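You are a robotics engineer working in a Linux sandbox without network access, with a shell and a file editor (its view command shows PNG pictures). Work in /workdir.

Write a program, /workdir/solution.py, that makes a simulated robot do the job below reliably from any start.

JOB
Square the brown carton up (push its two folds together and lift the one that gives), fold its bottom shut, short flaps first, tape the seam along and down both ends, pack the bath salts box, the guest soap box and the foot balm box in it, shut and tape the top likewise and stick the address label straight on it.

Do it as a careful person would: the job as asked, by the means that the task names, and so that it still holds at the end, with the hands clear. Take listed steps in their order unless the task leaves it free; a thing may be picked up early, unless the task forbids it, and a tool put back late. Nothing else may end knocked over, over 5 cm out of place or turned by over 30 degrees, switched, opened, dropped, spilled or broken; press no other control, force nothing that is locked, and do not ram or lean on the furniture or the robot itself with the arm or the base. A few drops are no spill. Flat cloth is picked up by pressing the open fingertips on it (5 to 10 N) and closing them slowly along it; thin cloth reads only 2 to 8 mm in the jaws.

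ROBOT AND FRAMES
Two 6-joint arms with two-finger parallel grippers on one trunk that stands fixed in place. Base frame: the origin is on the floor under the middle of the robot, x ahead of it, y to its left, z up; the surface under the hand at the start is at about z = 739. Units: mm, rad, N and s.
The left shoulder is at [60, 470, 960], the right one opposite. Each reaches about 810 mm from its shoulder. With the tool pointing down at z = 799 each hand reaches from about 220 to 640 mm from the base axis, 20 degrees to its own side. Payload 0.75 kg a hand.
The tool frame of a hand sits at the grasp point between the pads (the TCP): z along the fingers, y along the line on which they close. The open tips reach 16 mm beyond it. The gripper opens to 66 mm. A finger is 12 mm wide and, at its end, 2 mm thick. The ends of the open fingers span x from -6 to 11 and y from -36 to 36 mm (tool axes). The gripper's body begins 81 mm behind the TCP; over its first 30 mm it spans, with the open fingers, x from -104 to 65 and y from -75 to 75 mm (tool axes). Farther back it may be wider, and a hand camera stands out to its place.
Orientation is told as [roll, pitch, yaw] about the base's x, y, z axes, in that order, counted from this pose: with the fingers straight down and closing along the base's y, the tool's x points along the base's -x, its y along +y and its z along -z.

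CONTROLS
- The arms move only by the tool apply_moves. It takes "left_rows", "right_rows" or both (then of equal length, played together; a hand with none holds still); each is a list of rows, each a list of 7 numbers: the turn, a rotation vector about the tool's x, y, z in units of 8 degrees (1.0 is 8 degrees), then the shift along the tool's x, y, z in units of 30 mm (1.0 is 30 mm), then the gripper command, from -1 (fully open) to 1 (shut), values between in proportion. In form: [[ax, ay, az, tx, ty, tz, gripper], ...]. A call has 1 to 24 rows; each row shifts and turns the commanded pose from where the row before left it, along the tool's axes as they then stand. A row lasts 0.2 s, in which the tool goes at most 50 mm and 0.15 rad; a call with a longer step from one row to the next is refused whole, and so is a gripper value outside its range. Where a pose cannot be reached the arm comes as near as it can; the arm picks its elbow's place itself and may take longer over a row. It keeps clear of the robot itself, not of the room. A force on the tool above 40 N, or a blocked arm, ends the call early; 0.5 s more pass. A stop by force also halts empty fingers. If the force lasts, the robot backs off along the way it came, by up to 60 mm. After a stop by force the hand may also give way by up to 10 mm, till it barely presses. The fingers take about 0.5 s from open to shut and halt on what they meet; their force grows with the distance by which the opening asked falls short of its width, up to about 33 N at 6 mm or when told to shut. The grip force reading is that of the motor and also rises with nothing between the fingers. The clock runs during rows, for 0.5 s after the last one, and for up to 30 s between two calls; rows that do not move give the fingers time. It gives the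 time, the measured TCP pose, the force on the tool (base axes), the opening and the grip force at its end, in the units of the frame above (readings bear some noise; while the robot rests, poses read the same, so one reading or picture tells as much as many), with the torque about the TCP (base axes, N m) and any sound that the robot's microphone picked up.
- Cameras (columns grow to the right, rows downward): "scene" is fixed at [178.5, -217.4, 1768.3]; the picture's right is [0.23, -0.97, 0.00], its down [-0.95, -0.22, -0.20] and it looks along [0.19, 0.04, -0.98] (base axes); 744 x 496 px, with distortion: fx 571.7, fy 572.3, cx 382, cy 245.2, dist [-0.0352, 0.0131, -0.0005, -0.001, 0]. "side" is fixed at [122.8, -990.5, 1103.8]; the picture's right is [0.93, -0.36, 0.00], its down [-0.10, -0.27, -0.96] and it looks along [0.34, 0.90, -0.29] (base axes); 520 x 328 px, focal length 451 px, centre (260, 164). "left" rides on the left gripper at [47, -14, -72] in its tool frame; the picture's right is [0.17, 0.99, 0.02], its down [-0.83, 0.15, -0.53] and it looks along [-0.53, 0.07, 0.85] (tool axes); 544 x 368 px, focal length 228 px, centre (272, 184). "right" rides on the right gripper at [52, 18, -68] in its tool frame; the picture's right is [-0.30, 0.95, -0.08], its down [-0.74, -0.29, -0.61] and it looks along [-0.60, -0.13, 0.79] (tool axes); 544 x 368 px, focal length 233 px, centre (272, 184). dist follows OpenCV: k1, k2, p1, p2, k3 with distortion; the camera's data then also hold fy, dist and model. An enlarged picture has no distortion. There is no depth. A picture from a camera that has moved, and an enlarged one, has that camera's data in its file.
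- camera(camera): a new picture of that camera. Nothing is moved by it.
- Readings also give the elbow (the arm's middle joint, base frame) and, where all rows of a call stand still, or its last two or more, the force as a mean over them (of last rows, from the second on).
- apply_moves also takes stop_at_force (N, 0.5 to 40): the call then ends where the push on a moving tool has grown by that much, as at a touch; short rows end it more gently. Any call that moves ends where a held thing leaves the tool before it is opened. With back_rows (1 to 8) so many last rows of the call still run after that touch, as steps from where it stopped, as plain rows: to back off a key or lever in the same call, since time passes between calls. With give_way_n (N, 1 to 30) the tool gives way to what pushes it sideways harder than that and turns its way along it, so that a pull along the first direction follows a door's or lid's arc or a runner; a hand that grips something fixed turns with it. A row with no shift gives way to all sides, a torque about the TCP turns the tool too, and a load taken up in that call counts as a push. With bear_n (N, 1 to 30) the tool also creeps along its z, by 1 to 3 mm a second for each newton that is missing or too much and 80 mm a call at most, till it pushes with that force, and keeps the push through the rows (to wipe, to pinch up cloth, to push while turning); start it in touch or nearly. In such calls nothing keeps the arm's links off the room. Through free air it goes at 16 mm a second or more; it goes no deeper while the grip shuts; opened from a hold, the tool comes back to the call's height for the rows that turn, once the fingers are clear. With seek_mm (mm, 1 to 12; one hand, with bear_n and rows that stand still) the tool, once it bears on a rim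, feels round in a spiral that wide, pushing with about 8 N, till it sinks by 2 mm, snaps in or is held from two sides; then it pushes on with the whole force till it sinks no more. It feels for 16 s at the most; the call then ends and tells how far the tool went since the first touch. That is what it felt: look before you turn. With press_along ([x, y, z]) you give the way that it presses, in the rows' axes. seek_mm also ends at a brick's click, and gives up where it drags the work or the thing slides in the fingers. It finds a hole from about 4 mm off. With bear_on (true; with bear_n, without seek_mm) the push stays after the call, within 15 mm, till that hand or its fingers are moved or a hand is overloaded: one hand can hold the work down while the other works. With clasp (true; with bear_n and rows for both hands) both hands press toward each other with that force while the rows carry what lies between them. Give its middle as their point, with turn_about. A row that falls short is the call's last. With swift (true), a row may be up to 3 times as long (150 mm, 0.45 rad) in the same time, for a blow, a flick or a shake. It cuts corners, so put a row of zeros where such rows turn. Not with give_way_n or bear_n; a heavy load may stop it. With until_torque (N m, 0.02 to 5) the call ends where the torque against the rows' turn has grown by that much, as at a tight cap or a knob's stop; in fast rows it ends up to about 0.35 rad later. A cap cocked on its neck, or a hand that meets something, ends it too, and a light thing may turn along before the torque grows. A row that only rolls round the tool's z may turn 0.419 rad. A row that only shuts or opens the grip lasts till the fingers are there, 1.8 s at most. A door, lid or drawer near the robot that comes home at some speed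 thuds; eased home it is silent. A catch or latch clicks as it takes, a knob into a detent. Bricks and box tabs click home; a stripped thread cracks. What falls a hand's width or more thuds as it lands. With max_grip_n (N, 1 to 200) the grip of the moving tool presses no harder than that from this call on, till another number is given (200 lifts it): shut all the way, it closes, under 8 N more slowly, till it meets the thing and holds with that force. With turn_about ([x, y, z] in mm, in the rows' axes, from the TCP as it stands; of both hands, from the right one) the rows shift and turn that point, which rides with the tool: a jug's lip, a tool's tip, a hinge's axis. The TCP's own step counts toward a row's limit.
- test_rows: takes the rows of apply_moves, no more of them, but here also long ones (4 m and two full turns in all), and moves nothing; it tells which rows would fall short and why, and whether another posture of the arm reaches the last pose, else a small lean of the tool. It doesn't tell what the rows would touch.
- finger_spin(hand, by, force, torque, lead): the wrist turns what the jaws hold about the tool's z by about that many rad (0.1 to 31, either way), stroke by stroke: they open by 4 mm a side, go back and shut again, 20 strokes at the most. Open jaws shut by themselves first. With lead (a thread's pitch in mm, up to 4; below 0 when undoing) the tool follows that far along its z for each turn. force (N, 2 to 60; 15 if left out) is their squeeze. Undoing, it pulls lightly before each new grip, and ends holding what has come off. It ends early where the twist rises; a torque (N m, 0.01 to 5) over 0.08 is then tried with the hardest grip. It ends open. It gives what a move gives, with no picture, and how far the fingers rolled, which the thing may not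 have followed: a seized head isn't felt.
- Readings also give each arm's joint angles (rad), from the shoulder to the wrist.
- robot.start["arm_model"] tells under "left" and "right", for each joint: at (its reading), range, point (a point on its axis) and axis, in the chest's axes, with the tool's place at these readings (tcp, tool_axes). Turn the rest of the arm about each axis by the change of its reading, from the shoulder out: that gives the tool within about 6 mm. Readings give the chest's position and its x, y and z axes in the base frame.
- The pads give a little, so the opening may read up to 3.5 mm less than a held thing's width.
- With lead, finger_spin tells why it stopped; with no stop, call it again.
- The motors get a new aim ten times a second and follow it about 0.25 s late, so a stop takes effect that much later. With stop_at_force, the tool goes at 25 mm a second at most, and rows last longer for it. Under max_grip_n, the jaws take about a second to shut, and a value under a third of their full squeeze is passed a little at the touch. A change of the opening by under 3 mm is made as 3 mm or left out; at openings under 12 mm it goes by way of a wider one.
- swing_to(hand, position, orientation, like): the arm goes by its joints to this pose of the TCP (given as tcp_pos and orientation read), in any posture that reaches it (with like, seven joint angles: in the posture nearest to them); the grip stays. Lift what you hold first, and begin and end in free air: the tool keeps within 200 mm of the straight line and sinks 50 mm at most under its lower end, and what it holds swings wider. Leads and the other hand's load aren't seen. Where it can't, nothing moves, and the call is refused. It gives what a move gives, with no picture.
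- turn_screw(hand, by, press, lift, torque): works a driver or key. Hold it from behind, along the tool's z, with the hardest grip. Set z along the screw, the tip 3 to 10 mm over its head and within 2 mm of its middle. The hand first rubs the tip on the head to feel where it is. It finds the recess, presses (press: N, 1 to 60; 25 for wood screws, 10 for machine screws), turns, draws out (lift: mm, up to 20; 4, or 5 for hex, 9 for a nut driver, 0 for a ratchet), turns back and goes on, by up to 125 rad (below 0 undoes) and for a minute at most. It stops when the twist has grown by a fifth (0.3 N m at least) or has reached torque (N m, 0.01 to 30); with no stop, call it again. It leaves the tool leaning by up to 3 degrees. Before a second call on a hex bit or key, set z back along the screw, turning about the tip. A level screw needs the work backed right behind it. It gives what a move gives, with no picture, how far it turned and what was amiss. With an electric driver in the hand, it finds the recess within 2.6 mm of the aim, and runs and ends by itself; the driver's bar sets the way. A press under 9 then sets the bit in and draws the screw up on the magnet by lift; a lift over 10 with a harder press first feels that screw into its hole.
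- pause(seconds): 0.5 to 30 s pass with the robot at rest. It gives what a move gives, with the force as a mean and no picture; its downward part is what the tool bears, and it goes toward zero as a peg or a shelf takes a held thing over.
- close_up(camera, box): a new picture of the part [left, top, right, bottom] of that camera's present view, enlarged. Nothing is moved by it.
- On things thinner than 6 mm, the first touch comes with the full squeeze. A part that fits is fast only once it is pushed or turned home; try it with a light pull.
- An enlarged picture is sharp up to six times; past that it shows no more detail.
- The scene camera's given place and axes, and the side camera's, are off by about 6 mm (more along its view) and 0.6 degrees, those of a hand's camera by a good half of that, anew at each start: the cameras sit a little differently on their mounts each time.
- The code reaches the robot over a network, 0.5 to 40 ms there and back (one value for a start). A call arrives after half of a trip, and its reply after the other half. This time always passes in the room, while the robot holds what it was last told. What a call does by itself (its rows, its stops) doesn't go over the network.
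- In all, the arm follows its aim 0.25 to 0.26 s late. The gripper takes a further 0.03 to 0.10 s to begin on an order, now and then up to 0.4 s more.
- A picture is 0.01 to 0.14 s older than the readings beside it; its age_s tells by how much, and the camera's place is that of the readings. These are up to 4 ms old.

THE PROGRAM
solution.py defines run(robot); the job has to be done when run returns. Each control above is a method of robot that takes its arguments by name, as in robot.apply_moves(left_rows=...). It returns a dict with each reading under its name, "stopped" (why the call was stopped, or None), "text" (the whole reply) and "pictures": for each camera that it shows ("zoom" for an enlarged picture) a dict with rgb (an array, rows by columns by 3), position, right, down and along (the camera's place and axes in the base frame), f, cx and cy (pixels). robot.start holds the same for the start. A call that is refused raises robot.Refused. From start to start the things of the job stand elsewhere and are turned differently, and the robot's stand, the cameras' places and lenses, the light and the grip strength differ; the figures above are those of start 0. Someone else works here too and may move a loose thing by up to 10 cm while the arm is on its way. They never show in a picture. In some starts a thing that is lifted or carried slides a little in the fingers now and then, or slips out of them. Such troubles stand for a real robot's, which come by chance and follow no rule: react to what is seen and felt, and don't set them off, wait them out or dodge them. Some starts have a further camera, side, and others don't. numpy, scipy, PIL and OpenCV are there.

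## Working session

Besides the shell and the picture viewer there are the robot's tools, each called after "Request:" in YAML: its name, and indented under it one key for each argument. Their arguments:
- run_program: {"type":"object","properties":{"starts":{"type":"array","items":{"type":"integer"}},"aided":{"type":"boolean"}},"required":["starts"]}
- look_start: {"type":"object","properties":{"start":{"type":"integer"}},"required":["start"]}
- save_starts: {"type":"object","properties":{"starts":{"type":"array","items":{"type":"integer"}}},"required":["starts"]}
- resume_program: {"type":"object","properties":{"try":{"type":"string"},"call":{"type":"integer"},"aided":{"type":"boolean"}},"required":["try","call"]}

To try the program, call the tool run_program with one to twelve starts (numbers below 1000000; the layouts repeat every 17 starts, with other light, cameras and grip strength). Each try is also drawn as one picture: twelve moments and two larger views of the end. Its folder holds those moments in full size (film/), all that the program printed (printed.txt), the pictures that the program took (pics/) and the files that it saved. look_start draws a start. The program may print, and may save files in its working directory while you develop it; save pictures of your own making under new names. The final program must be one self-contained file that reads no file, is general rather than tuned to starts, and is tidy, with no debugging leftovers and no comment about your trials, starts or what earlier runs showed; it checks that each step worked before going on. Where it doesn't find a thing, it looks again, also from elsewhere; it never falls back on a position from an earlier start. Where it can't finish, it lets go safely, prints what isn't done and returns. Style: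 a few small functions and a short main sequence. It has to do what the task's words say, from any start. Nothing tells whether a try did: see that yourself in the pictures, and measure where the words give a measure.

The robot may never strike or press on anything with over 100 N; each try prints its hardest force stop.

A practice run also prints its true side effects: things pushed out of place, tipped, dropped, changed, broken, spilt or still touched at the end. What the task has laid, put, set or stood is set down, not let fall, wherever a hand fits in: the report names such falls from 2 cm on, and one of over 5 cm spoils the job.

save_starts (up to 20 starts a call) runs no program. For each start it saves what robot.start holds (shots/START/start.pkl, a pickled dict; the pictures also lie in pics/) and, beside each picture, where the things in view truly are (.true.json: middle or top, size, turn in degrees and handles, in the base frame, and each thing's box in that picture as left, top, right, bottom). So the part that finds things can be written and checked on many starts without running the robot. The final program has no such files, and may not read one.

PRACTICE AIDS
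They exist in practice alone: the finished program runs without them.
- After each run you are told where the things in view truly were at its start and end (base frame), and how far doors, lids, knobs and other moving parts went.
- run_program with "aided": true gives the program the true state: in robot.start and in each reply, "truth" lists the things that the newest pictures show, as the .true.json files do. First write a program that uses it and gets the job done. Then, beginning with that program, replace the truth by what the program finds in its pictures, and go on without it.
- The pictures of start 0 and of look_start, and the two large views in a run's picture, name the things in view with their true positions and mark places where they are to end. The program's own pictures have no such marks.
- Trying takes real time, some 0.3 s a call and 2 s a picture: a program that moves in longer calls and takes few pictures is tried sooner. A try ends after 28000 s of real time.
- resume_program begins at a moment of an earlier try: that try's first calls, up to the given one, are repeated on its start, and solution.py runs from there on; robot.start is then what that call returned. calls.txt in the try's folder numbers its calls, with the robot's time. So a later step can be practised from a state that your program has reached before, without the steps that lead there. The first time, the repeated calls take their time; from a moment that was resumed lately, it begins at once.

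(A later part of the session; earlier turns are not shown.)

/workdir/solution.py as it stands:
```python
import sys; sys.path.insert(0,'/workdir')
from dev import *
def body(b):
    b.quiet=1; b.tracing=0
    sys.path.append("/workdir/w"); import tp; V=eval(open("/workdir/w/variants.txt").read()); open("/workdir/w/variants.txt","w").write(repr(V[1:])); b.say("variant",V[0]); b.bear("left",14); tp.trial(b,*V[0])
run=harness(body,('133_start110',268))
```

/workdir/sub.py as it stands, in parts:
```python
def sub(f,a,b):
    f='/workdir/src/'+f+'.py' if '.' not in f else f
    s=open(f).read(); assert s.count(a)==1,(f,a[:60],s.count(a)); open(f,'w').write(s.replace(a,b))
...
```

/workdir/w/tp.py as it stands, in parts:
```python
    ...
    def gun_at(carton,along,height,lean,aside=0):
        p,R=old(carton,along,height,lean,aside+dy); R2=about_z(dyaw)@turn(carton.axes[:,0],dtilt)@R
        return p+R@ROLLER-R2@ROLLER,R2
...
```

```bash
cd /workdir && ls src && wc -l src/*.py && cat src/i_tape.py
```

```text
a1_geom.py
a2_solids.py
b_arms.py
c1_sight.py
c2_carton.py
c3_find.py
d_calibrate.py
e_cell.py
f_boxes.py
g_square.py
h_flaps.py
i_tape.py
j_flip.py
k_pack.py
l_label.py
m_main.py
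   195 src/a1_geom.py
    49 src/a2_solids.py
   217 src/b_arms.py
   183 src/c1_sight.py
    39 src/c2_carton.py
   232 src/c3_find.py
    67 src/d_calibrate.py
   141 src/e_cell.py
   108 src/f_boxes.py
   291 src/g_square.py
   234 src/h_flaps.py
   327 src/i_tape.py
   111 src/j_flip.py
   102 src/k_pack.py
   100 src/l_label.py
    31 src/m_main.py
  2427 total


# ---------------------------------------------------------------- taping

ORIGIN = np.zeros(3), np.eye(3)
HANDLE, NOSE, DROOP = np.array([-46, -18, -3]), np.array([154, -51, -29]), 42
END, TOP = LONG / 2 + CARD + 12, HALF_HEIGHT[0] + CARD + 12


def gun_grasp(gun, tilt, twist=0):
    return gun[0] + gun[1] @ HANDLE, gun[1] @ leaning(heading(twist), tilt, 180)


USUAL_HOLD = shifted(gun_grasp(ORIGIN, DROOP + 7), [-9, 0, -7])  # it sags a little once it hangs free


def gun_lift(gun, tilt, twist, slid):
    """The hand's path from above the handle on; the gun turns in a light grip while its nose rests on the table.

    The farther it has slid in the fingers, the steeper it hangs."""
    grasp = shifted(gun_grasp(gun, tilt, twist), -slid * gun[1][:, 0])
    path = [shifted(grasp, -70 * grasp[1][:, 2]), grasp]
    for t, lift in (0.33, 0), (0.67, 0), (1, 0), (1, 90 - 0.7 * slid):
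        lean = tilt + t * ((0 if slid > 50 else min(tilt, 6)) - tilt)
        place = gun[0] + gun[1] @ (NOSE + about_y(t * (DROOP + slid / 2 - lean)) @ (HANDLE - slid * X - NOSE)) + lift * Z
        beyond = max(0, norm((place - SHOULDER["right"])[:2]) - 544 + lift / 3 + slid)
        path.append((place - t * beyond * outward("right", place), gun_grasp(gun, lean, twist)[1]))
    return path


def plan_lift(cell, gun, slid=0):
    def margins(path):
        yield from cell.margins("right", path, cell.obstacles("gun", "trunk"))
        yield gap(hand_blocks("right", path[1]), TRUNK) - 18

    return best((gun_lift(gun, tilt, twist, slid) for tilt in (0, 10, 20, 28, 36, -12, -24, -36, -48) for twist in (0, 7, -7, 14, -14)),
                margins, 8, "grasp the tape gun")


def lift_gun(cell, path):
    """Take the gun up from where the hand waits over it. Tells whether it came along."""
    cell.arrive(right=path[1], speed=80)
    cell.jaws(right=0, force=12, rest=5)
    cell.gun_hold, cell.solids["gun"] = USUAL_HOLD, []
    if cell.move(right=path[2:-1], speed=80) and cell.jaws(right=0) and cell.move(right=path[-1]) and 18 < cell.width("right") < 26:
        cell.push["right"] = 4.3 * Z
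        return True
    cell.jaws(right=66)
    cell.move(right=path[-1])
    return False


def put_hanging_gun(cell):
    """Lay the gun down that hangs by the end of its handle."""
    way = outward("right", cell.gun_home[0] - 40 * Y)
    put_gun(cell, (np.r_[SHOULDER["right"][:2], cell.gun_home[0][2]] + 420 * way, about_z(bearing(way))), slid=76)


def righting_path(cell, share, y, x, back, roll):
    """The hand's path that draws a fallen gun to x, y by its handle, swings its nose outward and rolls it toward its right side."""
    middle, R = cell.gun
    handle, nose = middle + R @ (HANDLE - back * X), heading(bearing(R[:, 0]))
    spot, upright = np.array([x, y, handle[2] + 3]), leaning(nose, 0, roll)
    grasp, swivel = eased("right", (handle, upright)), share * wrap(bearing(outward("right", spot)) + 15 - bearing(nose))
    grasp = shifted(grasp, max(0, cell.table + 6 + 36 * abs(grasp[1][2, 1]) - tips_of(grasp)[2]) * Z)
    tip, rise = (share == 1) * np.array((78, 50) if R[2, 2] < -0.5 else (-50 * R[2, 1], 5))
    tipped = spot + rise * Z, about_z(swivel) @ turn(nose, tip) @ upright
    return ([shifted(grasp, -80 * grasp[1][:, 2]), grasp] + [(spot, about_z(angle) @ upright) for angle in np.linspace(0, swivel, 5)]
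            + [tipped, shifted(tipped, -70 * tipped[1][:, 2])])


def right_gun(cell):
    """Bring a fallen gun a step nearer to how it can be picked up, without lifting it off the table."""
    others = cell.obstacles("gun") + (cell.carton.blocks() if cell.carton else [])

    def margins(path):
        yield cell.on_table(path[2][0]) - 120
        yield gap(hand_blocks("right", path[1]), gun_blocks(cell.gun)[1:]) / 4 + 12  # a touch only shifts it
        yield from cell.margins("right", path, others)
        yield from (gap(gun_blocks(carried(shifted(cell.gun, path[2][0] - path[1][0]), path[2], pose)), others) for pose in path[2:-1])

    options = itertools.product((1, 0.5, 0), (-550, -620, -490), (490, 540, 440), (15, 40), (0, 180))
    path = best((righting_path(cell, *option) for option in options), margins, 10, "right the tape gun")
    cell.say("drag", path[2][0], rotvec(path[-3][1] @ path[2][1].T)[2], path[-1][1][:, 2])  # DEV
    cell.reach(right=path, right_width=66, height=1000)
    cell.settle(right=path[0], within=4)
    cell.arrive(right=path[1], within=4, speed=80)
    for force, poses in (12, path[2]), (200, path[3:-1]):
        if cell.jaws(right=0, force=force, rest=5) and cell.holds("right"):
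            cell.move(right=poses, speed=80)
    cell.jaws(right=66)
    cell.shift(right=-70 * cell.aim["right"][1][:, 2])


def grasp_gun(cell, unconfirmed):
    """Lift the gun that lies on its right side, once the hand's camera has confirmed its place. Tells whether it came along."""
    before, path = cell.gun, plan_lift(cell, cell.gun)
    cell.reach(right=path, right_width=66, height=1000)
    seen = refind_gun(cell.eyes.look("right"), cell.gun)
    cell.say("gun", seen and (before[1].T @ (seen[0] - before[0]), rotvec(seen[1] @ before[1].T)[2]), refind_gun.dbg[1] * 100)  # DEV
    return (seen or unconfirmed) and lift_gun(cell, [carried(pose, before, seen or before) for pose in path])


def pick_gun(cell):
    at_home = cell.gun is cell.gun_home
    for again in range(10):
        at_home = at_home and bool(cell.solids["gun"])
        if again or not cell.solids["gun"]:
            cell.park("right")
            cell.see_gun()
            cell.gun_home = cell.gun if at_home else cell.gun_home
            cell.say("gun fell", cell.gun[0], cell.gun[1][2], bearing(cell.gun[1][:, 0]), *map(cell.truth.get("red tape gun", {}).get, ("centre", "yaw", "tilt")))  # DEV
        try:
            if cell.gun[1][2, 2] < 0.5:
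                right_gun(cell)
            elif grasp_gun(cell, unconfirmed=again % 2):
                return
        except NoRoom:
            right_gun(cell)
    raise Failed("the tape gun could not be picked up")


def put_gun(cell, place, slid=6):
    """Lay the gun down, nose first."""
    path = plan_lift(cell, place, slid)[::-1]
    cell.reach(right=path, height=min(1080, cell.aim["right"][0][2] + 60))
    cell.arrive(right=shifted(path[1], 10 * Z), within=4)
    cell.push["right"] = 0 * Z
    cell.move(right=path[1:-1], speed=60)
    cell.jaws(right=66)
    cell.move(right=path[-1])
    cell.gun, cell.solids["gun"] = place, gun_blocks(place)


@persistent
def move_gun(cell, place):
    pick_gun(cell)
    put_gun(cell, place)
    cell.park()


def return_gun(cell):
    """See to it that the gun lies where it was found."""
    for _ in range(4):
        cell.see_gun()
        cell.say("gun lies", cell.gun_home[1].T @ (cell.gun[0] - cell.gun_home[0]), rotvec(cell.gun[1] @ cell.gun_home[1].T)[2])  # DEV
        if norm(cell.gun[0] - cell.gun_home[0]) < 32 and norm(rotvec(cell.gun[1] @ cell.gun_home[1].T)) < 18:
            return
        move_gun(cell, cell.gun_home)
    raise Failed("the tape gun does not lie in its place")


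def clear_gun(cell, needed):
    """Lay the gun aside for the time being, if it lies where room is needed."""
    def margins(place):
        yield gap(gun_blocks(place), needed) - 10
        yield gap(gun_blocks(place), cell.obstacles("gun")) - 10
        yield norm((place[0] + place[1] @ HANDLE - SHOULDER["right"])[:2]) - 250
        yield 620 - norm((place[0] + place[1] @ HANDLE - SHOULDER["right"])[:2])

    if gap(cell.solids["gun"], needed) < 5:
        shifts = sorted(itertools.product(range(-60, 61, 20), range(0, -221, -20), [0]), key=norm)
        move_gun(cell, best((shifted(cell.gun_home, by) for by in shifts), margins, 15, "lay the tape gun aside"))


def gun_at(carton, along, height, lean, aside=0):
    """The upright gun with its roller at a place by the seam; the lean is positive with the handle ahead."""
    bend = max(lean, 0) / 14  # leaning ahead, it bends the wrist aside
    R = about_z(carton.yaw) @ about_y(-lean) @ turn(X, bend) @ np.column_stack([-Z, X, -Y])
    return carton.at(along, aside + 2 * bend, height) - R @ ROLLER, R


def holding(cell, gun):
    """The pose of the right hand that brings the gun in it into a pose."""
    return carried(cell.gun_hold, ORIGIN, gun)


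def see_held_gun(cell):
    """How the gun sits in the fingers; None if that is far from how it was gripped."""
    hand, before = cell.pose("right"), cell.gun_hold
    extent = corners(gun_blocks(carried(ORIGIN, before, hand)))
    view = cell.eyes.look("scene", np.r_[extent + [40, 40, 0], extent - [40, 40, 0]])

    def hold(x):
        return before[0] + x[:3], turn(x[3:], 1) @ before[1]

    x, seen = max((fit_gun(view, view.mask(AMBER) | view.mask(RED), lambda x: carried(ORIGIN, hold(x), hand),
                           [0, 0, 0, 0, droop, 0], [5, 1.5, 4, 1, 8, 1]) for droop in (0, -8, 8)), key=lambda result: result[1])
    cell.say("hold", x, seen * 100)  # DEV
    return hold(x) if seen > 0.3 and x[0] > -18 and abs(x[4]) < 15 else None


def roller_path(cell, steps):
    return [holding(cell, gun_at(cell.carton, *step)) for step in steps]


READY = [(END + 22, TOP, -25), (END + 22, 30, -36)]
DABS = [(END - overlap, height + rise, -44) for height in (10, 29, 48) for overlap, rise in ((-2, 6), (30, 0))]
UP_AND_OVER = [(END - 20, 60, -46), (END - 16, TOP + 6, -46), (END - 15, TOP + 18, -38), (94, TOP + 10, -20),
               (92, TOP - 15, -12, -9), (40, TOP - 15, 0, -10)]
ALONG = [(-20, TOP - 15, 12, -10), (-70, TOP - 15, 22, -8)]
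OVER = [(-108, TOP - 15, 40, -5), (-END - 4, TOP - 8, 54, -3), (-END - 12, TOP - 8, 56, -3), (-END - 4, 40, 61, -3)]
DOWNWARD = [(-END - 4, 44), (-END + 24, 45), (-END + 28, 34), (-END + 29, 24), (-END + 30, 14)]


def steady_pose(carton):
    """The left hand on the far flap, beside the gun's way."""
    return tips_at(carton.at(0, 52, HALF_HEIGHT[0] + CARD), leaning(heading(carton.yaw - 42), 64))


def roll(cell, steps, speed=50):
    """Run the roller through places by the seam. Tells what was heard."""
    cell.sounds.clear()
    cell.trace = lambda i: [(np.array(steps[i]), cell.carton.axes.T @ (T[0] + T[1] @ ROLLER - tcarton(cell)[0]), cell.carton.axes.T @ rotvec(T[1] @ gun_at(cell.carton, *steps[i])[1].T), "M", 10 * cell.carton.axes[:, 1] @ cell.now["right_moment"], steps[i][0] - roller_place(cell)[0]) for T in [tgun(cell)]][0]  # DEV
    if not cell.move(right=roller_path(cell, steps), speed=speed):
        raise Mishap("the tape gun was stopped on its way")
    return cell.sounds


def roller_place(cell):
    gun = carried(ORIGIN, cell.gun_hold, cell.pose("right"))
    return cell.carton.axes.T @ (gun[0] + gun[1] @ ROLLER - cell.carton.middle)


def feel_top(cell):
    """Correct the height of the gun in the fingers while its roller stands on the carton."""
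    cell.say("felt", roller_place(cell) - TOP * Z)  # DEV
    cell.gun_hold = shifted(cell.gun_hold, (roller_place(cell)[2] - TOP) * carried(ORIGIN, cell.gun_hold, cell.pose("right"))[1][2])


def lift_left_hand(cell):
    if cell.push["left"].any():
        cell.bear("left", 0)
        cell.shift(40 * Z)
        cell.grip["left"] = 1
        cell.move(shifted(steady_pose(cell.carton), 40 * Z + 130 * heading(cell.carton.yaw + 135)))


def tape_up_and_along(cell):
    """Dab a strip onto the right end wall and draw it along the seam."""
    roll(cell, DABS + UP_AND_OVER)
    lift_left_hand(cell)
    feel_top(cell)
    roll(cell, ALONG)


def steady_carton(cell):
    steady = steady_pose(cell.carton)
    steady = shifted(steady, max(0, stretch("left", steady) - 584) * (cell.carton.axes @ [-1, 0.3, 0]))
    cell.move(shifted(steady, 25 * Z))
    cell.settle(shifted(steady, 25 * Z), within=4)
    cell.move(cell.leading("left", shifted(steady, -2 * Z)), speed=60)
    cell.bear("left", 11)


def flattest(cell, along, height, aside):
    """A step with the gun as flat as there is room for; the flatter it lies, the less its push pries the jaws open."""
    steps = [(along, height, lean, aside) for lean in range(74, 59, -2)]
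    return next((step for step, pose in zip(steps, roller_path(cell, steps))
                 if gap(hand_blocks("right", pose), TRUNK) > 18 and stretch("right", pose) < 562), steps[-1])


def tape_down_and_cut(cell):
    """Roll the strip down the left end wall, twice over, and tip the gun till its blade cuts."""
    roll(cell, OVER)
    if roller_place(cell)[2] > 45:  # it still hangs on the edge
        roll(cell, [(-END - 24, TOP, 52), (-END - 16, 40, 58), OVER[-1]])
    roll(cell, [flattest(cell, *step, aside) for aside in (-10, 3) for step in DOWNWARD])
    for lean in 46, 40, 34:
        if "snap" in roll(cell, [(*DOWNWARD[-1], lean)]):
            break


def withdraw_gun(cell):
    along, _, height = np.clip(roller_place(cell) * [1.35, 1, 1], -150, 150)
    roll(cell, [(along, height + 6, -along / 4.5), (along, TOP + 40, -along / 5)])
    lift_left_hand(cell)
    cell.park("left")
    roll(cell, [(x, TOP + 50, -x / 10) for x in (max(along, 0), 90)], 150)
    if not cell.holds_gun():
        raise Mishap("the tape gun slipped out of the fingers")
    put_gun(cell, cell.gun_home if cell.carton.flaps[4] else cell.gun)


def fetch_gun(cell):
    pick_gun(cell)
    cell.reach(right=roller_path(cell, READY + UP_AND_OVER + ALONG + OVER), height=1080)
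    cell.gun_hold = see_held_gun(cell)
    if not cell.gun_hold:
        put_hanging_gun(cell)
        raise Mishap("the tape gun slid in the fingers")


def tape_seam(cell):
    """Fetch the gun, tape the seam that the left hand holds shut, and lay the gun down again."""
    fetch_gun(cell)
    cell.bear("left", 14)  # any stop of an arm has taken the load off
    with contextlib.suppress(Mishap):
        tape_up_and_along(cell)
        steady_carton(cell)
        tape_down_and_cut(cell)
    withdraw_gun(cell)


def tape_shows(view, carton, places):
    """For places (along, height) on the tape's way, whether they are of another tint than the card beside them, or gleam."""
    rgb = sample(view.rgb, view.pixels(np.array([[carton.at(x, y, z) for y in (-11, -6, 6, 11, -48, -40, 40, 48)] for x, z in places])))
    tape, card = np.median(rgb[:, :4], axis=1) + 0.01, np.sort(rgb[:, 4:], axis=1)[:, 2] + 0.01  # a dark finger may hide one side
    tint, gleam = tape[:, 2] / tape[:, 0] - card[:, 2] / card[:, 0], tape[:, 0] - card[:, 0]
    tape_shows.dbg, tape_shows.gleam = 100 * tint, 100 * gleam  # DEV
    return (np.abs(tint) > 0.08) | (gleam > np.where(np.array(places)[:, 1] > 50, 0.03, 0.07))


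def is_taped(cell):
    """Look whether the tape runs along the seam and down both ends."""
    cell.park()
    carton = see_standing(cell)
    shown = [tape_shows(cell.eyes.around(carton.middle, 170), carton, [(x, TOP - 14) for x in range(-100, 101, 10)]).mean()]
    cell.say("tape", tape_shows.dbg.round())  # DEV
    cell.reach(eased("left", tips_at(carton.at(-185, 0, 90), leaning(heading(carton.yaw - 15), 33))),
               eased("right", tips_at(carton.at(165, 0, 92), leaning(-carton.axes[:, 0], 27))), left_width=66, right_width=66, height=1000)
    for hand, end in ("left", -1), ("right", 1):
        shown.append(tape_shows(cell.eyes.look(hand), carton, [(end * (END - 12), z) for z in range(23, 44, 5)]).mean())
        cell.say("tape", tape_shows.dbg.round())  # DEV
    cell.park()
    cell.say("shown", shown)  # DEV
    return min(shown) > 0.8
```

```bash
cd /workdir && cat src/k_pack.py src/m_main.py && cat w/whole.py
```

```text
# ---------------------------------------------------------------- packing

# For each box: where its bottom is let go (along, across, up), and how it is gripped (ahead of its middle, deep, tilt).
# The bath salts lie on the other two, so that the ends stay free for the short flaps to swing in.
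STOWAGE = {"guest soap": ((-30, 25, 17), (10, 12, 25)),
           "foot balm": ((29, 24, 15), (10, 15, 25)),
           "bath salts": ((4, 6, 48), (15, 20, 15))}


def packing_grasp(name, box):
    (middle, R, half), (ahead, deep, tilt) = box, STOWAGE[name][1]
    return tips_at(middle + R @ [ahead, 0, half[2] - deep], leaning(R[:, 0], tilt))


def turned_away(box):
    """The same box with its x pointing away from the right shoulder."""
    return box[0], box[1] @ about_z(180 * (box[1][:, 0] @ outward("right", box[0]) < 0)), box[2]


def packing_margins(cell, name, box):
    grasp = packing_grasp(name, turned_away(box))
    yield 592 - stretch("right", shifted(grasp, 110 * Z))
    yield gap(body_blocks("right", grasp), cell.solids["carton"]) - 18
    yield from cell.margins("right", [shifted(grasp, 110 * Z), grasp], cell.obstacles(name))


def stowing_path(carton, name, half):
    """The right hand's way down between the flaps with a box, leaning toward the middle."""
    along, across, up = STOWAGE[name][0]
    grasp, axes = packing_grasp(name, (*ORIGIN, half)), carton.axes @ about_y(-along / 5) @ about_z(90)
    return [carried(grasp, ORIGIN, (carton.at(along, y, z + half[2] - HALF_HEIGHT[0] - CARD / 2), axes))
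            for y, z in ((0, 205), (across / 2, 160), (across, 115), (across, up))]


def is_packed(cell, name, let_go_inside=False):
    """Whether a box shows in the carton. A part of it will do, unless its colour is near that of the card."""
    carton, colour = keep_in_place(cell), BOXES[name][0]
    cell.solids["carton"], view = carton.blocks(), cell.eyes.around(carton.middle, 170)
    inside = view.pixels(carton.middle + np.mgrid[-90:91:2, -70:71:2, :1].T[0] @ carton.axes.T)
    if abs(colour[0] - BROWN[0]) > 90 and sample(view.mask(colour), inside).mean() > 0.012:
        return True
    try:
        return (np.abs(carton.axes.T @ (cell.see_box(name)[0] - carton.middle))[:2] < [LONG / 2, WIDE / 2]).all()
    except Unseen:
        if let_go_inside:  # it is nowhere else, so glare or a wall hides it
            return True
        raise


def hand_over(cell, name):
    """Bring a box within the right hand's reach with the left one, which sets others aside if they take up the room."""
    spots = sorted(itertools.product(range(260, 520, 15), range(-10, 170, 15), range(-45, 31, 15)),
                   key=lambda s: norm(np.subtract(s, [335, 80, -15])))
    spots = [(x, y, bearing(outward("right", np.array([x, y, 0]))) + askew + end) for x, y, askew in spots for end in (0, 180)]
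    for again in range(5):
        if min(packing_margins(cell, name, cell.solids[name][0])) > (-3 if again else 5):
            return
        if again:
            clear_boxes(cell, [block(cell.table * Z, np.eye(3), [300, 20, 0], [430, 150, 60])], name)
        with contextlib.suppress(NoRoom):
            move_box(cell, name, spots, [], lambda spot: packing_margins(cell, name, spot))
        cell.park("left")
        cell.see_box(name)
    raise Failed(f"the {name} box is out of reach")


@persistent
def pack_box(cell, name):
    """Put a box in with the right hand; if that is stopped on the way, it takes the box back."""
    def plan(box):
        if min(packing_margins(cell, name, box)) < -9:
            raise Mishap(f"the {name} box has got out of reach")
        return [packing_grasp(name, turned_away(box))] * 2

    if is_packed(cell, name):
        return
    hand_over(cell, name)
    box, (grasp, _) = pick_box(cell, "right", name, plan)
    above, path = shifted(grasp, 200 * Z - 30 * outward("right", box[0])), stowing_path(cell.carton, name, box[2])
    cell.move(right=above)
    cell.reach(right=path, height=1030)
    cell.settle(right=path[0])
    cell.trace = lambda i: [cell.carton.axes.T @ (p - cell.carton.middle) + 52.4 * Z for p in (cell.tips("right"), np.array(cell.truth[name + " box"]["centre"]))] + [cell.truth[name + " box"].get("tilt"), cell.truth[name + " box"]["n"], cell.now["right_force"]]  # DEV
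    if lowered := cell.move(right=[cell.leading("right", pose) for pose in path[1:]], speed=70):
        cell.jaws(right=min(cell.width("right") + 9, 66))
        cell.move(right=path[::-1], speed=100)
    else:
        cell.move(right=path[0], speed=100)
        cell.reach(right=[above, grasp], height=1030)
        lower_box(cell, "right", grasp)
        cell.move(right=above)
    if not is_packed(cell, name, lowered):
        raise Mishap(f"the {name} box is not in the carton")


def pack(cell):
    for name in STOWAGE:
        pack_box(cell, name)
        cell.solids[name] = []
    cell.solids["carton"] = []


# ---------------------------------------------------------------- the job

@persistent
def shut_and_tape(cell):
    hold_shut(cell)
    tape_seam(cell)
    if not is_taped(cell):
        raise Mishap("the tape does not cover the seam and both ends")


def seal(cell):
    fold_flaps(cell)
    shut_and_tape(cell)


def run(robot):
    cell = Cell(robot)
    steps = [(survey, "finding the things"), (square_up, "squaring the carton up"), (seal, "shutting and taping the bottom"),
             (turn_over, "turning the carton over"), (pack, "packing the boxes"), (seal, "shutting and taping the top"),
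             (stick_label, "sticking the label on"), (return_gun, "putting the tape gun back")]
    try:
        while steps:
            steps[0][0](cell)
            cell.park()
            del steps[0]
    except (Failed, robot.Refused) as reason:
        with contextlib.suppress(Failed, robot.Refused):
            let_go(cell)
        print(f"Stopped because {reason}. Not done: {', '.join(what for _, what in steps)}.")
import sys; sys.path.insert(0,'/workdir')
from dev import *
def body(b): steps(b)
run=harness(body)
```

```bash
cd /workdir && python3 - <<'E'
from sub import *
sub('i_tape','def gun_at(carton, along, height, lean, aside=0):','def gun_at(carton, along, height, lean, aside=3):')
sub('i_tape','(92, TOP - 15, -12, -9), (40, TOP - 15, 0, -10)]','(92, TOP - 15, -12, -5), (40, TOP - 15, 0, -6)]')
sub('i_tape','ALONG = [(-20, TOP - 15, 12, -10), (-70, TOP - 15, 22, -8)]','ALONG = [(-20, TOP - 15, 12, -6), (-70, TOP - 15, 22, -4)]')
sub('i_tape','OVER = [(-108, TOP - 15, 40, -5), (-END - 4, TOP - 8, 54, -3), (-END - 12, TOP - 8, 56, -3), (-END - 4, 40, 61, -3)]','OVER = [(-108, TOP - 15, 40, -1), (-END - 4, TOP - 8, 54, 1), (-END - 12, TOP - 8, 56, 1), (-END - 4, 40, 61, 1)]')
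sub('i_tape','for aside in (-10, 3) for','for aside in (-6, 7) for')
E
grep -n "def persistent" -A22 src/*.py; cat src/f_boxes.py
```

```text
src/e_cell.py:130:def persistent(step):
src/e_cell.py-131-    """Makes a step, which has to begin with a look at its things, start anew after a mishap."""
src/e_cell.py-132-    def repeated(cell, *arguments):
src/e_cell.py-133-        for _ in range(4):
src/e_cell.py-134-            try:
src/e_cell.py-135-                return step(cell, *arguments)
src/e_cell.py-136-            except Mishap:
src/e_cell.py-137-                cell.say("MISHAP", step.__name__, traceback.format_exc().split("\n")[-2], re.findall(r", in (\w+)", traceback.format_exc())[1:])  # DEV
src/e_cell.py-138-                let_go(cell)
src/e_cell.py-139-        return step(cell, *arguments)
src/e_cell.py-140-
src/e_cell.py-141-    return repeated


# ---------------------------------------------------------------- moving the boxes

BOX_GRIP = 12


def box_grasp(box, tilt, roll, side):
    """Fingers across a box, leaning along it by tilt. If they also lean sideways, they draw it out till they are upright."""
    middle, R, half = box
    tips, axes = middle + (half[2] - 20) * Z, leaning(R[:, 0], tilt, roll)
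    return [tips_at(tips, turn(R[:, 0], side) @ axes), tips_at(tips - 60 * sin(side) * R[:, 1], axes)]


def carried(pose, old, new):
    """Where a pose gets to that rides along with a thing."""
    R = new[1] @ old[1].T
    return new[0] + R @ (pose[0] - old[0]), R @ pose[1]


def grasps(box):
    return [box_grasp(box, tilt, roll, side) for side in (0, 10, -10, 18, -18) for tilt in (0, 15, -15, 30, -30) for roll in (0, 180)]


def lift_box(cell, hand, name, box, path):
    """Grip a box from above it and lift it, unless a finger lands on it. Tells whether it came along."""
    if not cell.move(**{hand: path[0]}, speed=80) or cell.pose(hand)[0][2] > path[0][0][2] + 8:
        cell.say("landed", cell.pose(hand)[0] - path[0][0])  # DEV
        cell.shift(**{hand: 60 * Z})
        return False
    cell.say("down", cell.pose(hand)[0] - path[0][0])  # DEV
    cell.settle(**{hand: path[0]})
    cell.jaws(force=BOX_GRIP, rest=5, **{hand: 0})
    cell.solids[name] = []
    cell.move(**{hand: [shifted(cell.leading(hand, path[1]), h * Z) for h in (0, 0, 0, 110)]})
    if cell.width(hand) > 1.5 * box[2][1]:
        return True
    cell.solids[name] = [box]
    cell.jaws(**{hand: 66})
    return False


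def pick_box(cell, hand, name, plan):
    """Lift a box, once the hand's camera has confirmed its place. Gives the box as last seen and the hand's path.

    plan(box) gives that path, from the grasp and the pose to lift from on."""
    for again in range(6):
        before, box = cell.solids[name], cell.see_box(name)
        grasp, unmoved = plan(box)[0], again and norm(box[0] - before[0][0]) < 2
        cell.reach(**{hand: [shifted(grasp, 70 * Z), grasp], hand + "_width": 66}, height=980)
        if box := refind_box(cell.eyes.look(hand), name, box, cell.table) or (unmoved and box):
            path = plan(box)
            if norm(rotvec(path[0][1].T @ grasp[1])) > 20:
                cell.reach(**{hand: [shifted(path[0], 70 * Z), path[0]]}, height=900)
            cell.arrive(**{hand: shifted(path[0], 32 * Z)})
            below = refind_box(cell.eyes.look(hand), name, box, cell.table)
            cell.say("below", hand, name, again, below and below[0] - box[0], box[0] - cell.truth[name + " box"]["centre"] if cell.truth else "")  # DEV
            if (unmoved or below and norm(below[0] - box[0]) < 8) and lift_box(cell, hand, name, box, path):
                return box, path
        cell.park(hand)
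    raise Failed(f"the {name} box could not be picked up")


def lower_box(cell, hand, pose):
    """Set a held box down where the hand has this pose, and let go."""
    cell.arrive(**{hand: shifted(pose, 14 * Z)}, within=3)
    for _ in range(3):
        height = cell.pose(hand)[0][2]
        cell.shift(**{hand: -min(height - pose[0][2] + 5, 16) * Z}, speed=40)
        if cell.pose(hand)[0][2] < pose[0][2] + 1 or height - cell.pose(hand)[0][2] < 1:
            break
    cell.jaws(**{hand: 66})


@persistent
def move_box(cell, name, spots, keep_clear, also=lambda spot: ()):
    """Carry a box with the left hand to the best of some places (x, y, yaw)."""
    others, chosen = cell.obstacles(name), {}

    def plan(box):
        def place_margins(spot):
            yield min(map(cell.on_table, corners([spot]))) / 2 + 10
            yield gap([spot], others + keep_clear) - 15
            yield from also(spot)
            yield from cell.margins("left", [shifted(carried(grasp[1], drawn, spot), h * Z) for h in (110, 0)], others)

        grasp = best(grasps(box), lambda g: cell.margins("left", [shifted(g[0], 70 * Z), g[0], shifted(g[1], 110 * Z)], others), 7, f"grasp the {name} box")
        drawn = shifted(box, tips_of(grasp[1]) - tips_of(grasp[0]))
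        chosen["spot"] = best(((np.array([x, y, box[0][2]]), about_z(yaw), box[2]) for x, y, yaw in spots),
                              place_margins, 12, f"put the {name} box")
        return grasp + [carried(grasp[1], drawn, chosen["spot"])]

    cell.park("right")
    place = pick_box(cell, "left", name, plan)[1][2]
    cell.reach([shifted(place, 110 * Z), place], height=900)
    lower_box(cell, "left", place)
    cell.shift(90 * Z)
    cell.solids[name] = [chosen["spot"]]


def clear_boxes(cell, needed, *but):
    """Set aside the boxes that stand where room is needed."""
    spots = sorted(itertools.product(range(260, 600, 20), range(120, 460, 20), range(0, 360, 45)),
                   key=lambda s: np.hypot(s[0] - 380, s[1] - 250))
    for name in sorted(filter(cell.solids.get, BOXES), key=lambda name: -cell.solids[name][0][0][1]):
        for _ in range(3):
            if name not in but and gap(cell.solids[name], needed) < 15:
                move_box(cell, name, spots, needed)
```

```bash
cd /workdir && cp w/whole.py solution.py && export OMP_NUM_THREADS=1 && time timeout 550 python3 dry.py 0 4 8 2>&1 | tail -30
```

```text
0: t=555 calls=358  FAILED the guest soap box could not be picked up pick_box:61<pack_box:80<repeated:135
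4: t=897 calls=545 right trunk -6 roll:215<tape_down_and_cut:268 
8: t=498 calls=317  FAILED the guest soap box could not be picked up pick_box:61<pack_box:80<repeated:135
real	0m23.686s
user	0m42.227s
sys	0m0.239s
```

```bash
cd /workdir && cat dry.py | head -120; grep -n "def refind_box" -A25 src/c3_find.py; grep -n "def move\b" -A45 src/b_arms.py;  grep -n "def arrive" -A16 src/b_arms.py; grep -n "def settle" -A22 src/b_arms.py; grep -n "def leading" -A12 src/b_arms.py
```

```text
"""dry run of solution.py on an ideal robot with blind (stubbed) vision. usage: dry.py  (resume state)  |  import: mock(cell)"""
import sys,os,re,pickle,inspect; sys.path.insert(0,'/workdir'); os.makedirs('/workdir/w/dry',exist_ok=True); os.chdir('/workdir/w/dry')
import dev
from dev import *
class FV:
    pose=(np.array([200,-200,1700.]),np.eye(3)); hiding=[]
    def mask(s,c): return 0
    def pixels(s,p): return 0
dev.sample=lambda *a:np.zeros(1)
dev.fit=lambda sc,guess,*a,**k:(np.array(guess,float),np.ones(4))
_pin,_sl=dev.pin_ledge,dev.see_lying
dev.slip_under=lambda c,f:c.move(right=[fold_pose(f,0,o) for o in (28,0)])
dev.pin_ledge=lambda c,a:c.move([pin_pose(flat_frame(c,c.flat),a,0,h) for h in (45,4)])
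dev.see_lying=lambda c,angles,f:_sl(c,[19] if len(angles)>1 else angles,f)
dev.tape_shows=lambda *a:np.ones(3); dev.tape_shows.dbg=np.ones(1)
dev.patches=lambda *a:[]; dev.refind_label=lambda v,l,d=0:l
dev.flap_angle=lambda v,c,s,e:e
dev.Eyes.look=dev.Eyes.around=lambda *a,**k:FV()
class Mock:
    Refused=ValueError
    def __init__(s,c):
        s.c=c; s.now=dict(c.now); s.aim=dict(c.sent); s.q={h:c.joints(h)-c.offsets[h] for h in HANDS}; s.bad={}; s.t=0; s.hold=2.5
        dev.find_box=lambda v,name,floor:(c.solids[name] or [c.carton])[0]; dev.refind_box=lambda v,n,b,f:b; dev.find_gun=lambda v,t:c.gun; dev.refind_gun=lambda v,g:g; dev.refind_gun.dbg=0,0; dev.find_label=lambda v,h,e=0,droop=0:c.label if h<c.table+80 else (np.r_[label_spot(c.carton)[0][:2],h],c.carton.axes)
    def flag(s,kind,val):
        st=[f'{f.function}:{f.lineno}' for f in inspect.stack(0) if '/src/' in f.filename and 'b_arms' not in f.filename or f.function=='body'][:2]
        k=(kind,'<'.join(st)); s.bad[k]=min(s.bad.get(k,999),val)
    def apply_moves(s,**kw):
        for i in range(max(len(kw.get(h+'_rows',[])) for h in HANDS)):
            s.t+=.2
            for h in HANDS:
                if h+'_rows' not in kw: continue
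                p,R=s.aim[h]; r=np.array(kw[h+'_rows'][i]); assert norm(r[:3])*8<=8.6 and norm(r[3:6])*30<=50
                s.aim[h]=p,R=p+R@r[3:6]*30,R@turn(r[:3],8); q=nearest(h,(p,R),s.q[h])
                if q is None: s.flag(h+' far',598-norm(p-200*R[:,2]-SHOULDER[h]))
                else:
                    s.q[h]=q; room=min(*(q-LIMITS[:,0]),*(LIMITS[:,1]-q))
                    if room<0: s.flag(h+' j%d'%(1+np.argmin(np.minimum(q-LIMITS[:,0],LIMITS[:,1]-q))),room)
                if s.c.push[h].any(): p,R=nudged(h,(p,R),s.q[h],-force_lead(h,s.q[h],s.c.push[h])-friction_lead(h,s.q[h],s.c.rising[h],s.c.push[h][2]))
                q=np.radians(s.q[h]*([-1,1,1,-1,1,-1] if h=='left' else 1)); w=33*(1-r[6])
                fs=[f.function for f in inspect.stack(0)] if w<1 else []
                if w<1: w=50 if 'pick_box' in fs else 21 if 'pick_gun' in fs else s.now[h+'_grip_width'] if s.now[h+'_grip_width'] in(50,21) else 2.5
                s.now.update({h+'_tcp_pos':list(p),h+'_orientation':list(Rotation.from_matrix(R@DOWN).as_euler('xyz')),h+'_grip_width':w,h+'_joint angles':list(np.insert(q,2,0))})
                if i%2==0 and r[:6].any():
                    B=hand_blocks(h,(p,R),w); o=HANDS[h=='left']
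                    g=gap(B,hand_blocks(o,s.aim[o],s.now[o+'_grip_width']))
                    if g<int(os.environ.get('AA',4)): s.flag('arm-arm',g)
                    for k,b in [(k,b) for k,b in s.c.solids.items() if b and len(b[0])==3]:
                        g=gap(B[8:] if k in BOXES or k=='gun' else B,b)
                        if g<(16 if k=='trunk' else -21 if k=='carton' and h=='right' and p[1]<-60 else -9 if k=='feeder' and abs(R[2,1])>.7 else 3): s.flag(h+' '+k,g)
        return {**s.now,'t':s.t,'text':'t: heard: rip, snap','stopped':None}
    def pause(s,seconds): s.t+=seconds; return {**s.now,'t':s.t,'text':'t:','stopped':None}
    def swing_to(s,**k): return s.pause(0)
    def report(s): return '; '.join(f'{k[0]} {v:.0f} {k[1]}' for k,v in s.bad.items())
def go(b):
    n=b.n; b.robot=Mock(b); b.zoom=b.snap=b.save=lambda *a,**k:None; b.truth={}; err=''
    try: solution.body(b)
    except Failed as e:
        tb=e.__traceback__; fs=[]
        while tb: fs.append(tb); tb=tb.tb_next
        err='FAILED '+str(e)+' '+'<'.join(f'{f.tb_frame.f_code.co_name}:{f.tb_lineno}' for f in fs[:-4:-1]); L=fs[-1].tb_frame.f_locals
        if 'goals' in L:
            for h,p in as_paths(L['left'],L['right']).items():
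                q=L['goals'][h][0]
                for i,x in enumerate(p):
                    q=None if q is None else nearest(h,x,q)
                    if q is None or leeway(q)<0: err+=f' {h}[{i}] {None if q is None else q.round()} {stretch(h,x):.0f}'; break
    except Exception: err=" ".join(l.strip() for l in traceback.format_exc().split("\n")[-5:] if "^^" not in l)[-200:]
    if os.environ.get('ALL'): print(open('log.txt').read())
    return 't=%.0f calls=%d '%(b.robot.t,b.n-n)+b.robot.report()+' '+err
def layout(k):
    b=Dev.__new__(Dev); b.__dict__.update(pickle.load(open('/workdir/w/cells.pkl','rb'))[k].__dict__); b.eyes.arms=b; b.gun_home=b.gun
    b.n=1; b.log=open('log.txt','w'); return f'{k}: '+go(b)
if __name__=='__main__':
    import solution, multiprocessing
    m=re.search(r"harness\(body,\('(\w+)',(\d+)\)",open('/workdir/solution.py').read())
    if m and len(sys.argv)<2: print(go(Dev(None,(m[1],int(m[2])))))
    else:
        for r in multiprocessing.Pool(2).imap(layout,[int(a) for a in sys.argv[1:]] or range(17)): print(r)
82:def refind_box(view, name, box, floor):
83-    """A box that stands about where it stood, with its true size; a part of its outline will do."""
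84-    near = hull(view.hue.shape, view.pixels(corners([(*box[:2], box[2] + [16, 16, 2])])))
85-    coloured = cv2.morphologyEx(near * view.mask(BOXES[name][0]), cv2.MORPH_OPEN, np.ones((3, 3)))
86-    if not coloured.any():
87-        return None
88-    glare = near * (view.rgb[..., 0] > 0.95 * view.rgb[..., 1]) * (view.bright > 0.9 * np.median(view.bright[coloured > 0]))
89-    masks = [hull(near.shape, cv2.findNonZero(m)) for m in (coloured, near * ndimage.binary_propagation(coloured, mask=glare))]
90-
91-    def model(x):
92-        return np.r_[x[:2], floor + x[3] * box[2][2] + x[4]], about_z(x[2]), x[3] * box[2]
93-
94-    x, seen = max((fit(lambda x: [(view, view.pose, [model(x)], mask)], [*box[0][:2], bearing(box[1][:, 0]), scale, 0],
95-                       [8, 8, 8, 0.05, 3], (16, 7, 3), step=3) for mask in masks for scale in (0.95, 1.05)), key=lambda r: r[1][0])
96-    refind_box.dbg = x, seen, model(x), masks[1]  # DEV
97-    return model([*x[:4], 0]) if seen[0] > 0.55 else None
98-
99-
100-def disc(pose, middle, radius, low, high, count):
101-    return [block(pose[0] + pose[1] @ middle, pose[1] @ about_z(180 * i / count),
102-                  *(np.array([radius, radius * np.tan(np.pi / 2 / count), 0]) * s + z * Z for s, z in ((-1, low), (1, high))))
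103-            for i in range(count)]
104-
105-
106-ROLL, ROLLER = np.array([38, 9, 0]), np.array([142, -51, 0])
107-
85:    def move(self, left=None, right=None, speed=150, rest=0, **options):
86-        """Take one hand or both in straight lines through a pose or a list of poses."""
87-        paths = as_paths(left, right)
88-        ways = {h: [self.aim[h]] for h in paths}
89-        for i in range(max(map(len, paths.values()))):
90-            legs = {h: (ways[h][-1], p[min(i, len(p) - 1)]) for h, p in paths.items()}
91-            n = max(row_count(a, b, speed / 5, min(8, speed / 15)) for a, b in legs.values())
92-            for h, (a, b) in legs.items():
93-                ways[h] += [between(a, b, k / n) for k in range(1, n + 1)]
94-        return self.play({h: w[1:] + w[-1:] * rest for h, w in ways.items()}, **options)
95-
96-    def shift(self, left=None, right=None, **options):
97-        return self.move(**{h: shifted(self.aim[h], by) for h, by in zip(HANDS, (left, right))
98-                            if by is not None}, **options)
99-
100-    def settle(self, left=None, right=None, within=2.0, pressing=np.zeros(3), tries=4, **options):
101-        """Aim past what the soft joints leave undone till the hands are as wanted, but for the way they press."""
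102-        goals = {h: p[0] for h, p in as_paths(left, right).items()}
103-        stuck = dict.fromkeys(goals, np.inf)
104-        for _ in range(tries):
105-            lags = {h: (np.eye(3) - np.outer(pressing, pressing)) @ (p - self.pose(h)[0]) for h, (p, _) in goals.items()}
106-            fixes = {h: (self.aim[h][0] + lag * min(1, 25 / norm(lag)), goals[h][1] @ self.pose(h)[1].T @ self.aim[h][1])
107-                     for h, lag in lags.items() if within < norm(lag) < stuck[h]}
108-            stuck = {h: max(12, 0.9 * norm(lag)) for h, lag in lags.items()}
109-            if not fixes or not self.move(**fixes, **options):
110-                break
111-
112-    def arrive(self, left=None, right=None, within=2.0, **options):
113-        """Move, and settle on the last poses."""
114-        if not self.move(left, right, **options):
115-            raise Mishap("an arm was stopped on its way")
116-        self.settle(**{h: path[-1] for h, path in as_paths(left, right).items()}, within=within)
117-
118-    def leading(self, hand, pose):
119-        """A pose plus the lead by which the aim now runs ahead of the hand."""
120-        p, R = self.pose(hand)
121-        return pose[0] + self.aim[hand][0] - p, self.aim[hand][1] @ R.T @ pose[1]
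122-
123-    def track(self, left=None, right=None, speed=100):
124-        """Follow paths under load, pose by pose, making up for what the joints give."""
125-        paths = as_paths(left, right)
126-        return all(self.move(**{h: self.leading(h, pose) for h, pose in zip(paths, poses)}, speed=speed)
127-                   for poses in zip(*paths.values()))
128-
129-    def bear(self, hand, force):
130-        """Press straight down where the hand touches, or with 0 stop doing so."""
112:    def arrive(self, left=None, right=None, within=2.0, **options):
113-        """Move, and settle on the last poses."""
114-        if not self.move(left, right, **options):
115-            raise Mishap("an arm was stopped on its way")
116-        self.settle(**{h: path[-1] for h, path in as_paths(left, right).items()}, within=within)
117-
118-    def leading(self, hand, pose):
119-        """A pose plus the lead by which the aim now runs ahead of the hand."""
120-        p, R = self.pose(hand)
121-        return pose[0] + self.aim[hand][0] - p, self.aim[hand][1] @ R.T @ pose[1]
122-
123-    def track(self, left=None, right=None, speed=100):
124-        """Follow paths under load, pose by pose, making up for what the joints give."""
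125-        paths = as_paths(left, right)
126-        return all(self.move(**{h: self.leading(h, pose) for h, pose in zip(paths, poses)}, speed=speed)
127-                   for poses in zip(*paths.values()))
128-
100:    def settle(self, left=None, right=None, within=2.0, pressing=np.zeros(3), tries=4, **options):
101-        """Aim past what the soft joints leave undone till the hands are as wanted, but for the way they press."""
102-        goals = {h: p[0] for h, p in as_paths(left, right).items()}
103-        stuck = dict.fromkeys(goals, np.inf)
104-        for _ in range(tries):
105-            lags = {h: (np.eye(3) - np.outer(pressing, pressing)) @ (p - self.pose(h)[0]) for h, (p, _) in goals.items()}
106-            fixes = {h: (self.aim[h][0] + lag * min(1, 25 / norm(lag)), goals[h][1] @ self.pose(h)[1].T @ self.aim[h][1])
107-                     for h, lag in lags.items() if within < norm(lag) < stuck[h]}
108-            stuck = {h: max(12, 0.9 * norm(lag)) for h, lag in lags.items()}
109-            if not fixes or not self.move(**fixes, **options):
110-                break
111-
112-    def arrive(self, left=None, right=None, within=2.0, **options):
113-        """Move, and settle on the last poses."""
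114-        if not self.move(left, right, **options):
115-            raise Mishap("an arm was stopped on its way")
116-        self.settle(**{h: path[-1] for h, path in as_paths(left, right).items()}, within=within)
117-
118-    def leading(self, hand, pose):
119-        """A pose plus the lead by which the aim now runs ahead of the hand."""
120-        p, R = self.pose(hand)
121-        return pose[0] + self.aim[hand][0] - p, self.aim[hand][1] @ R.T @ pose[1]
122-
118:    def leading(self, hand, pose):
119-        """A pose plus the lead by which the aim now runs ahead of the hand."""
120-        p, R = self.pose(hand)
121-        return pose[0] + self.aim[hand][0] - p, self.aim[hand][1] @ R.T @ pose[1]
122-
123-    def track(self, left=None, right=None, speed=100):
124-        """Follow paths under load, pose by pose, making up for what the joints give."""
125-        paths = as_paths(left, right)
126-        return all(self.move(**{h: self.leading(h, pose) for h, pose in zip(paths, poses)}, speed=speed)
127-                   for poses in zip(*paths.values()))
128-
129-    def bear(self, hand, force):
130-        """Press straight down where the hand touches, or with 0 stop doing so."""
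```

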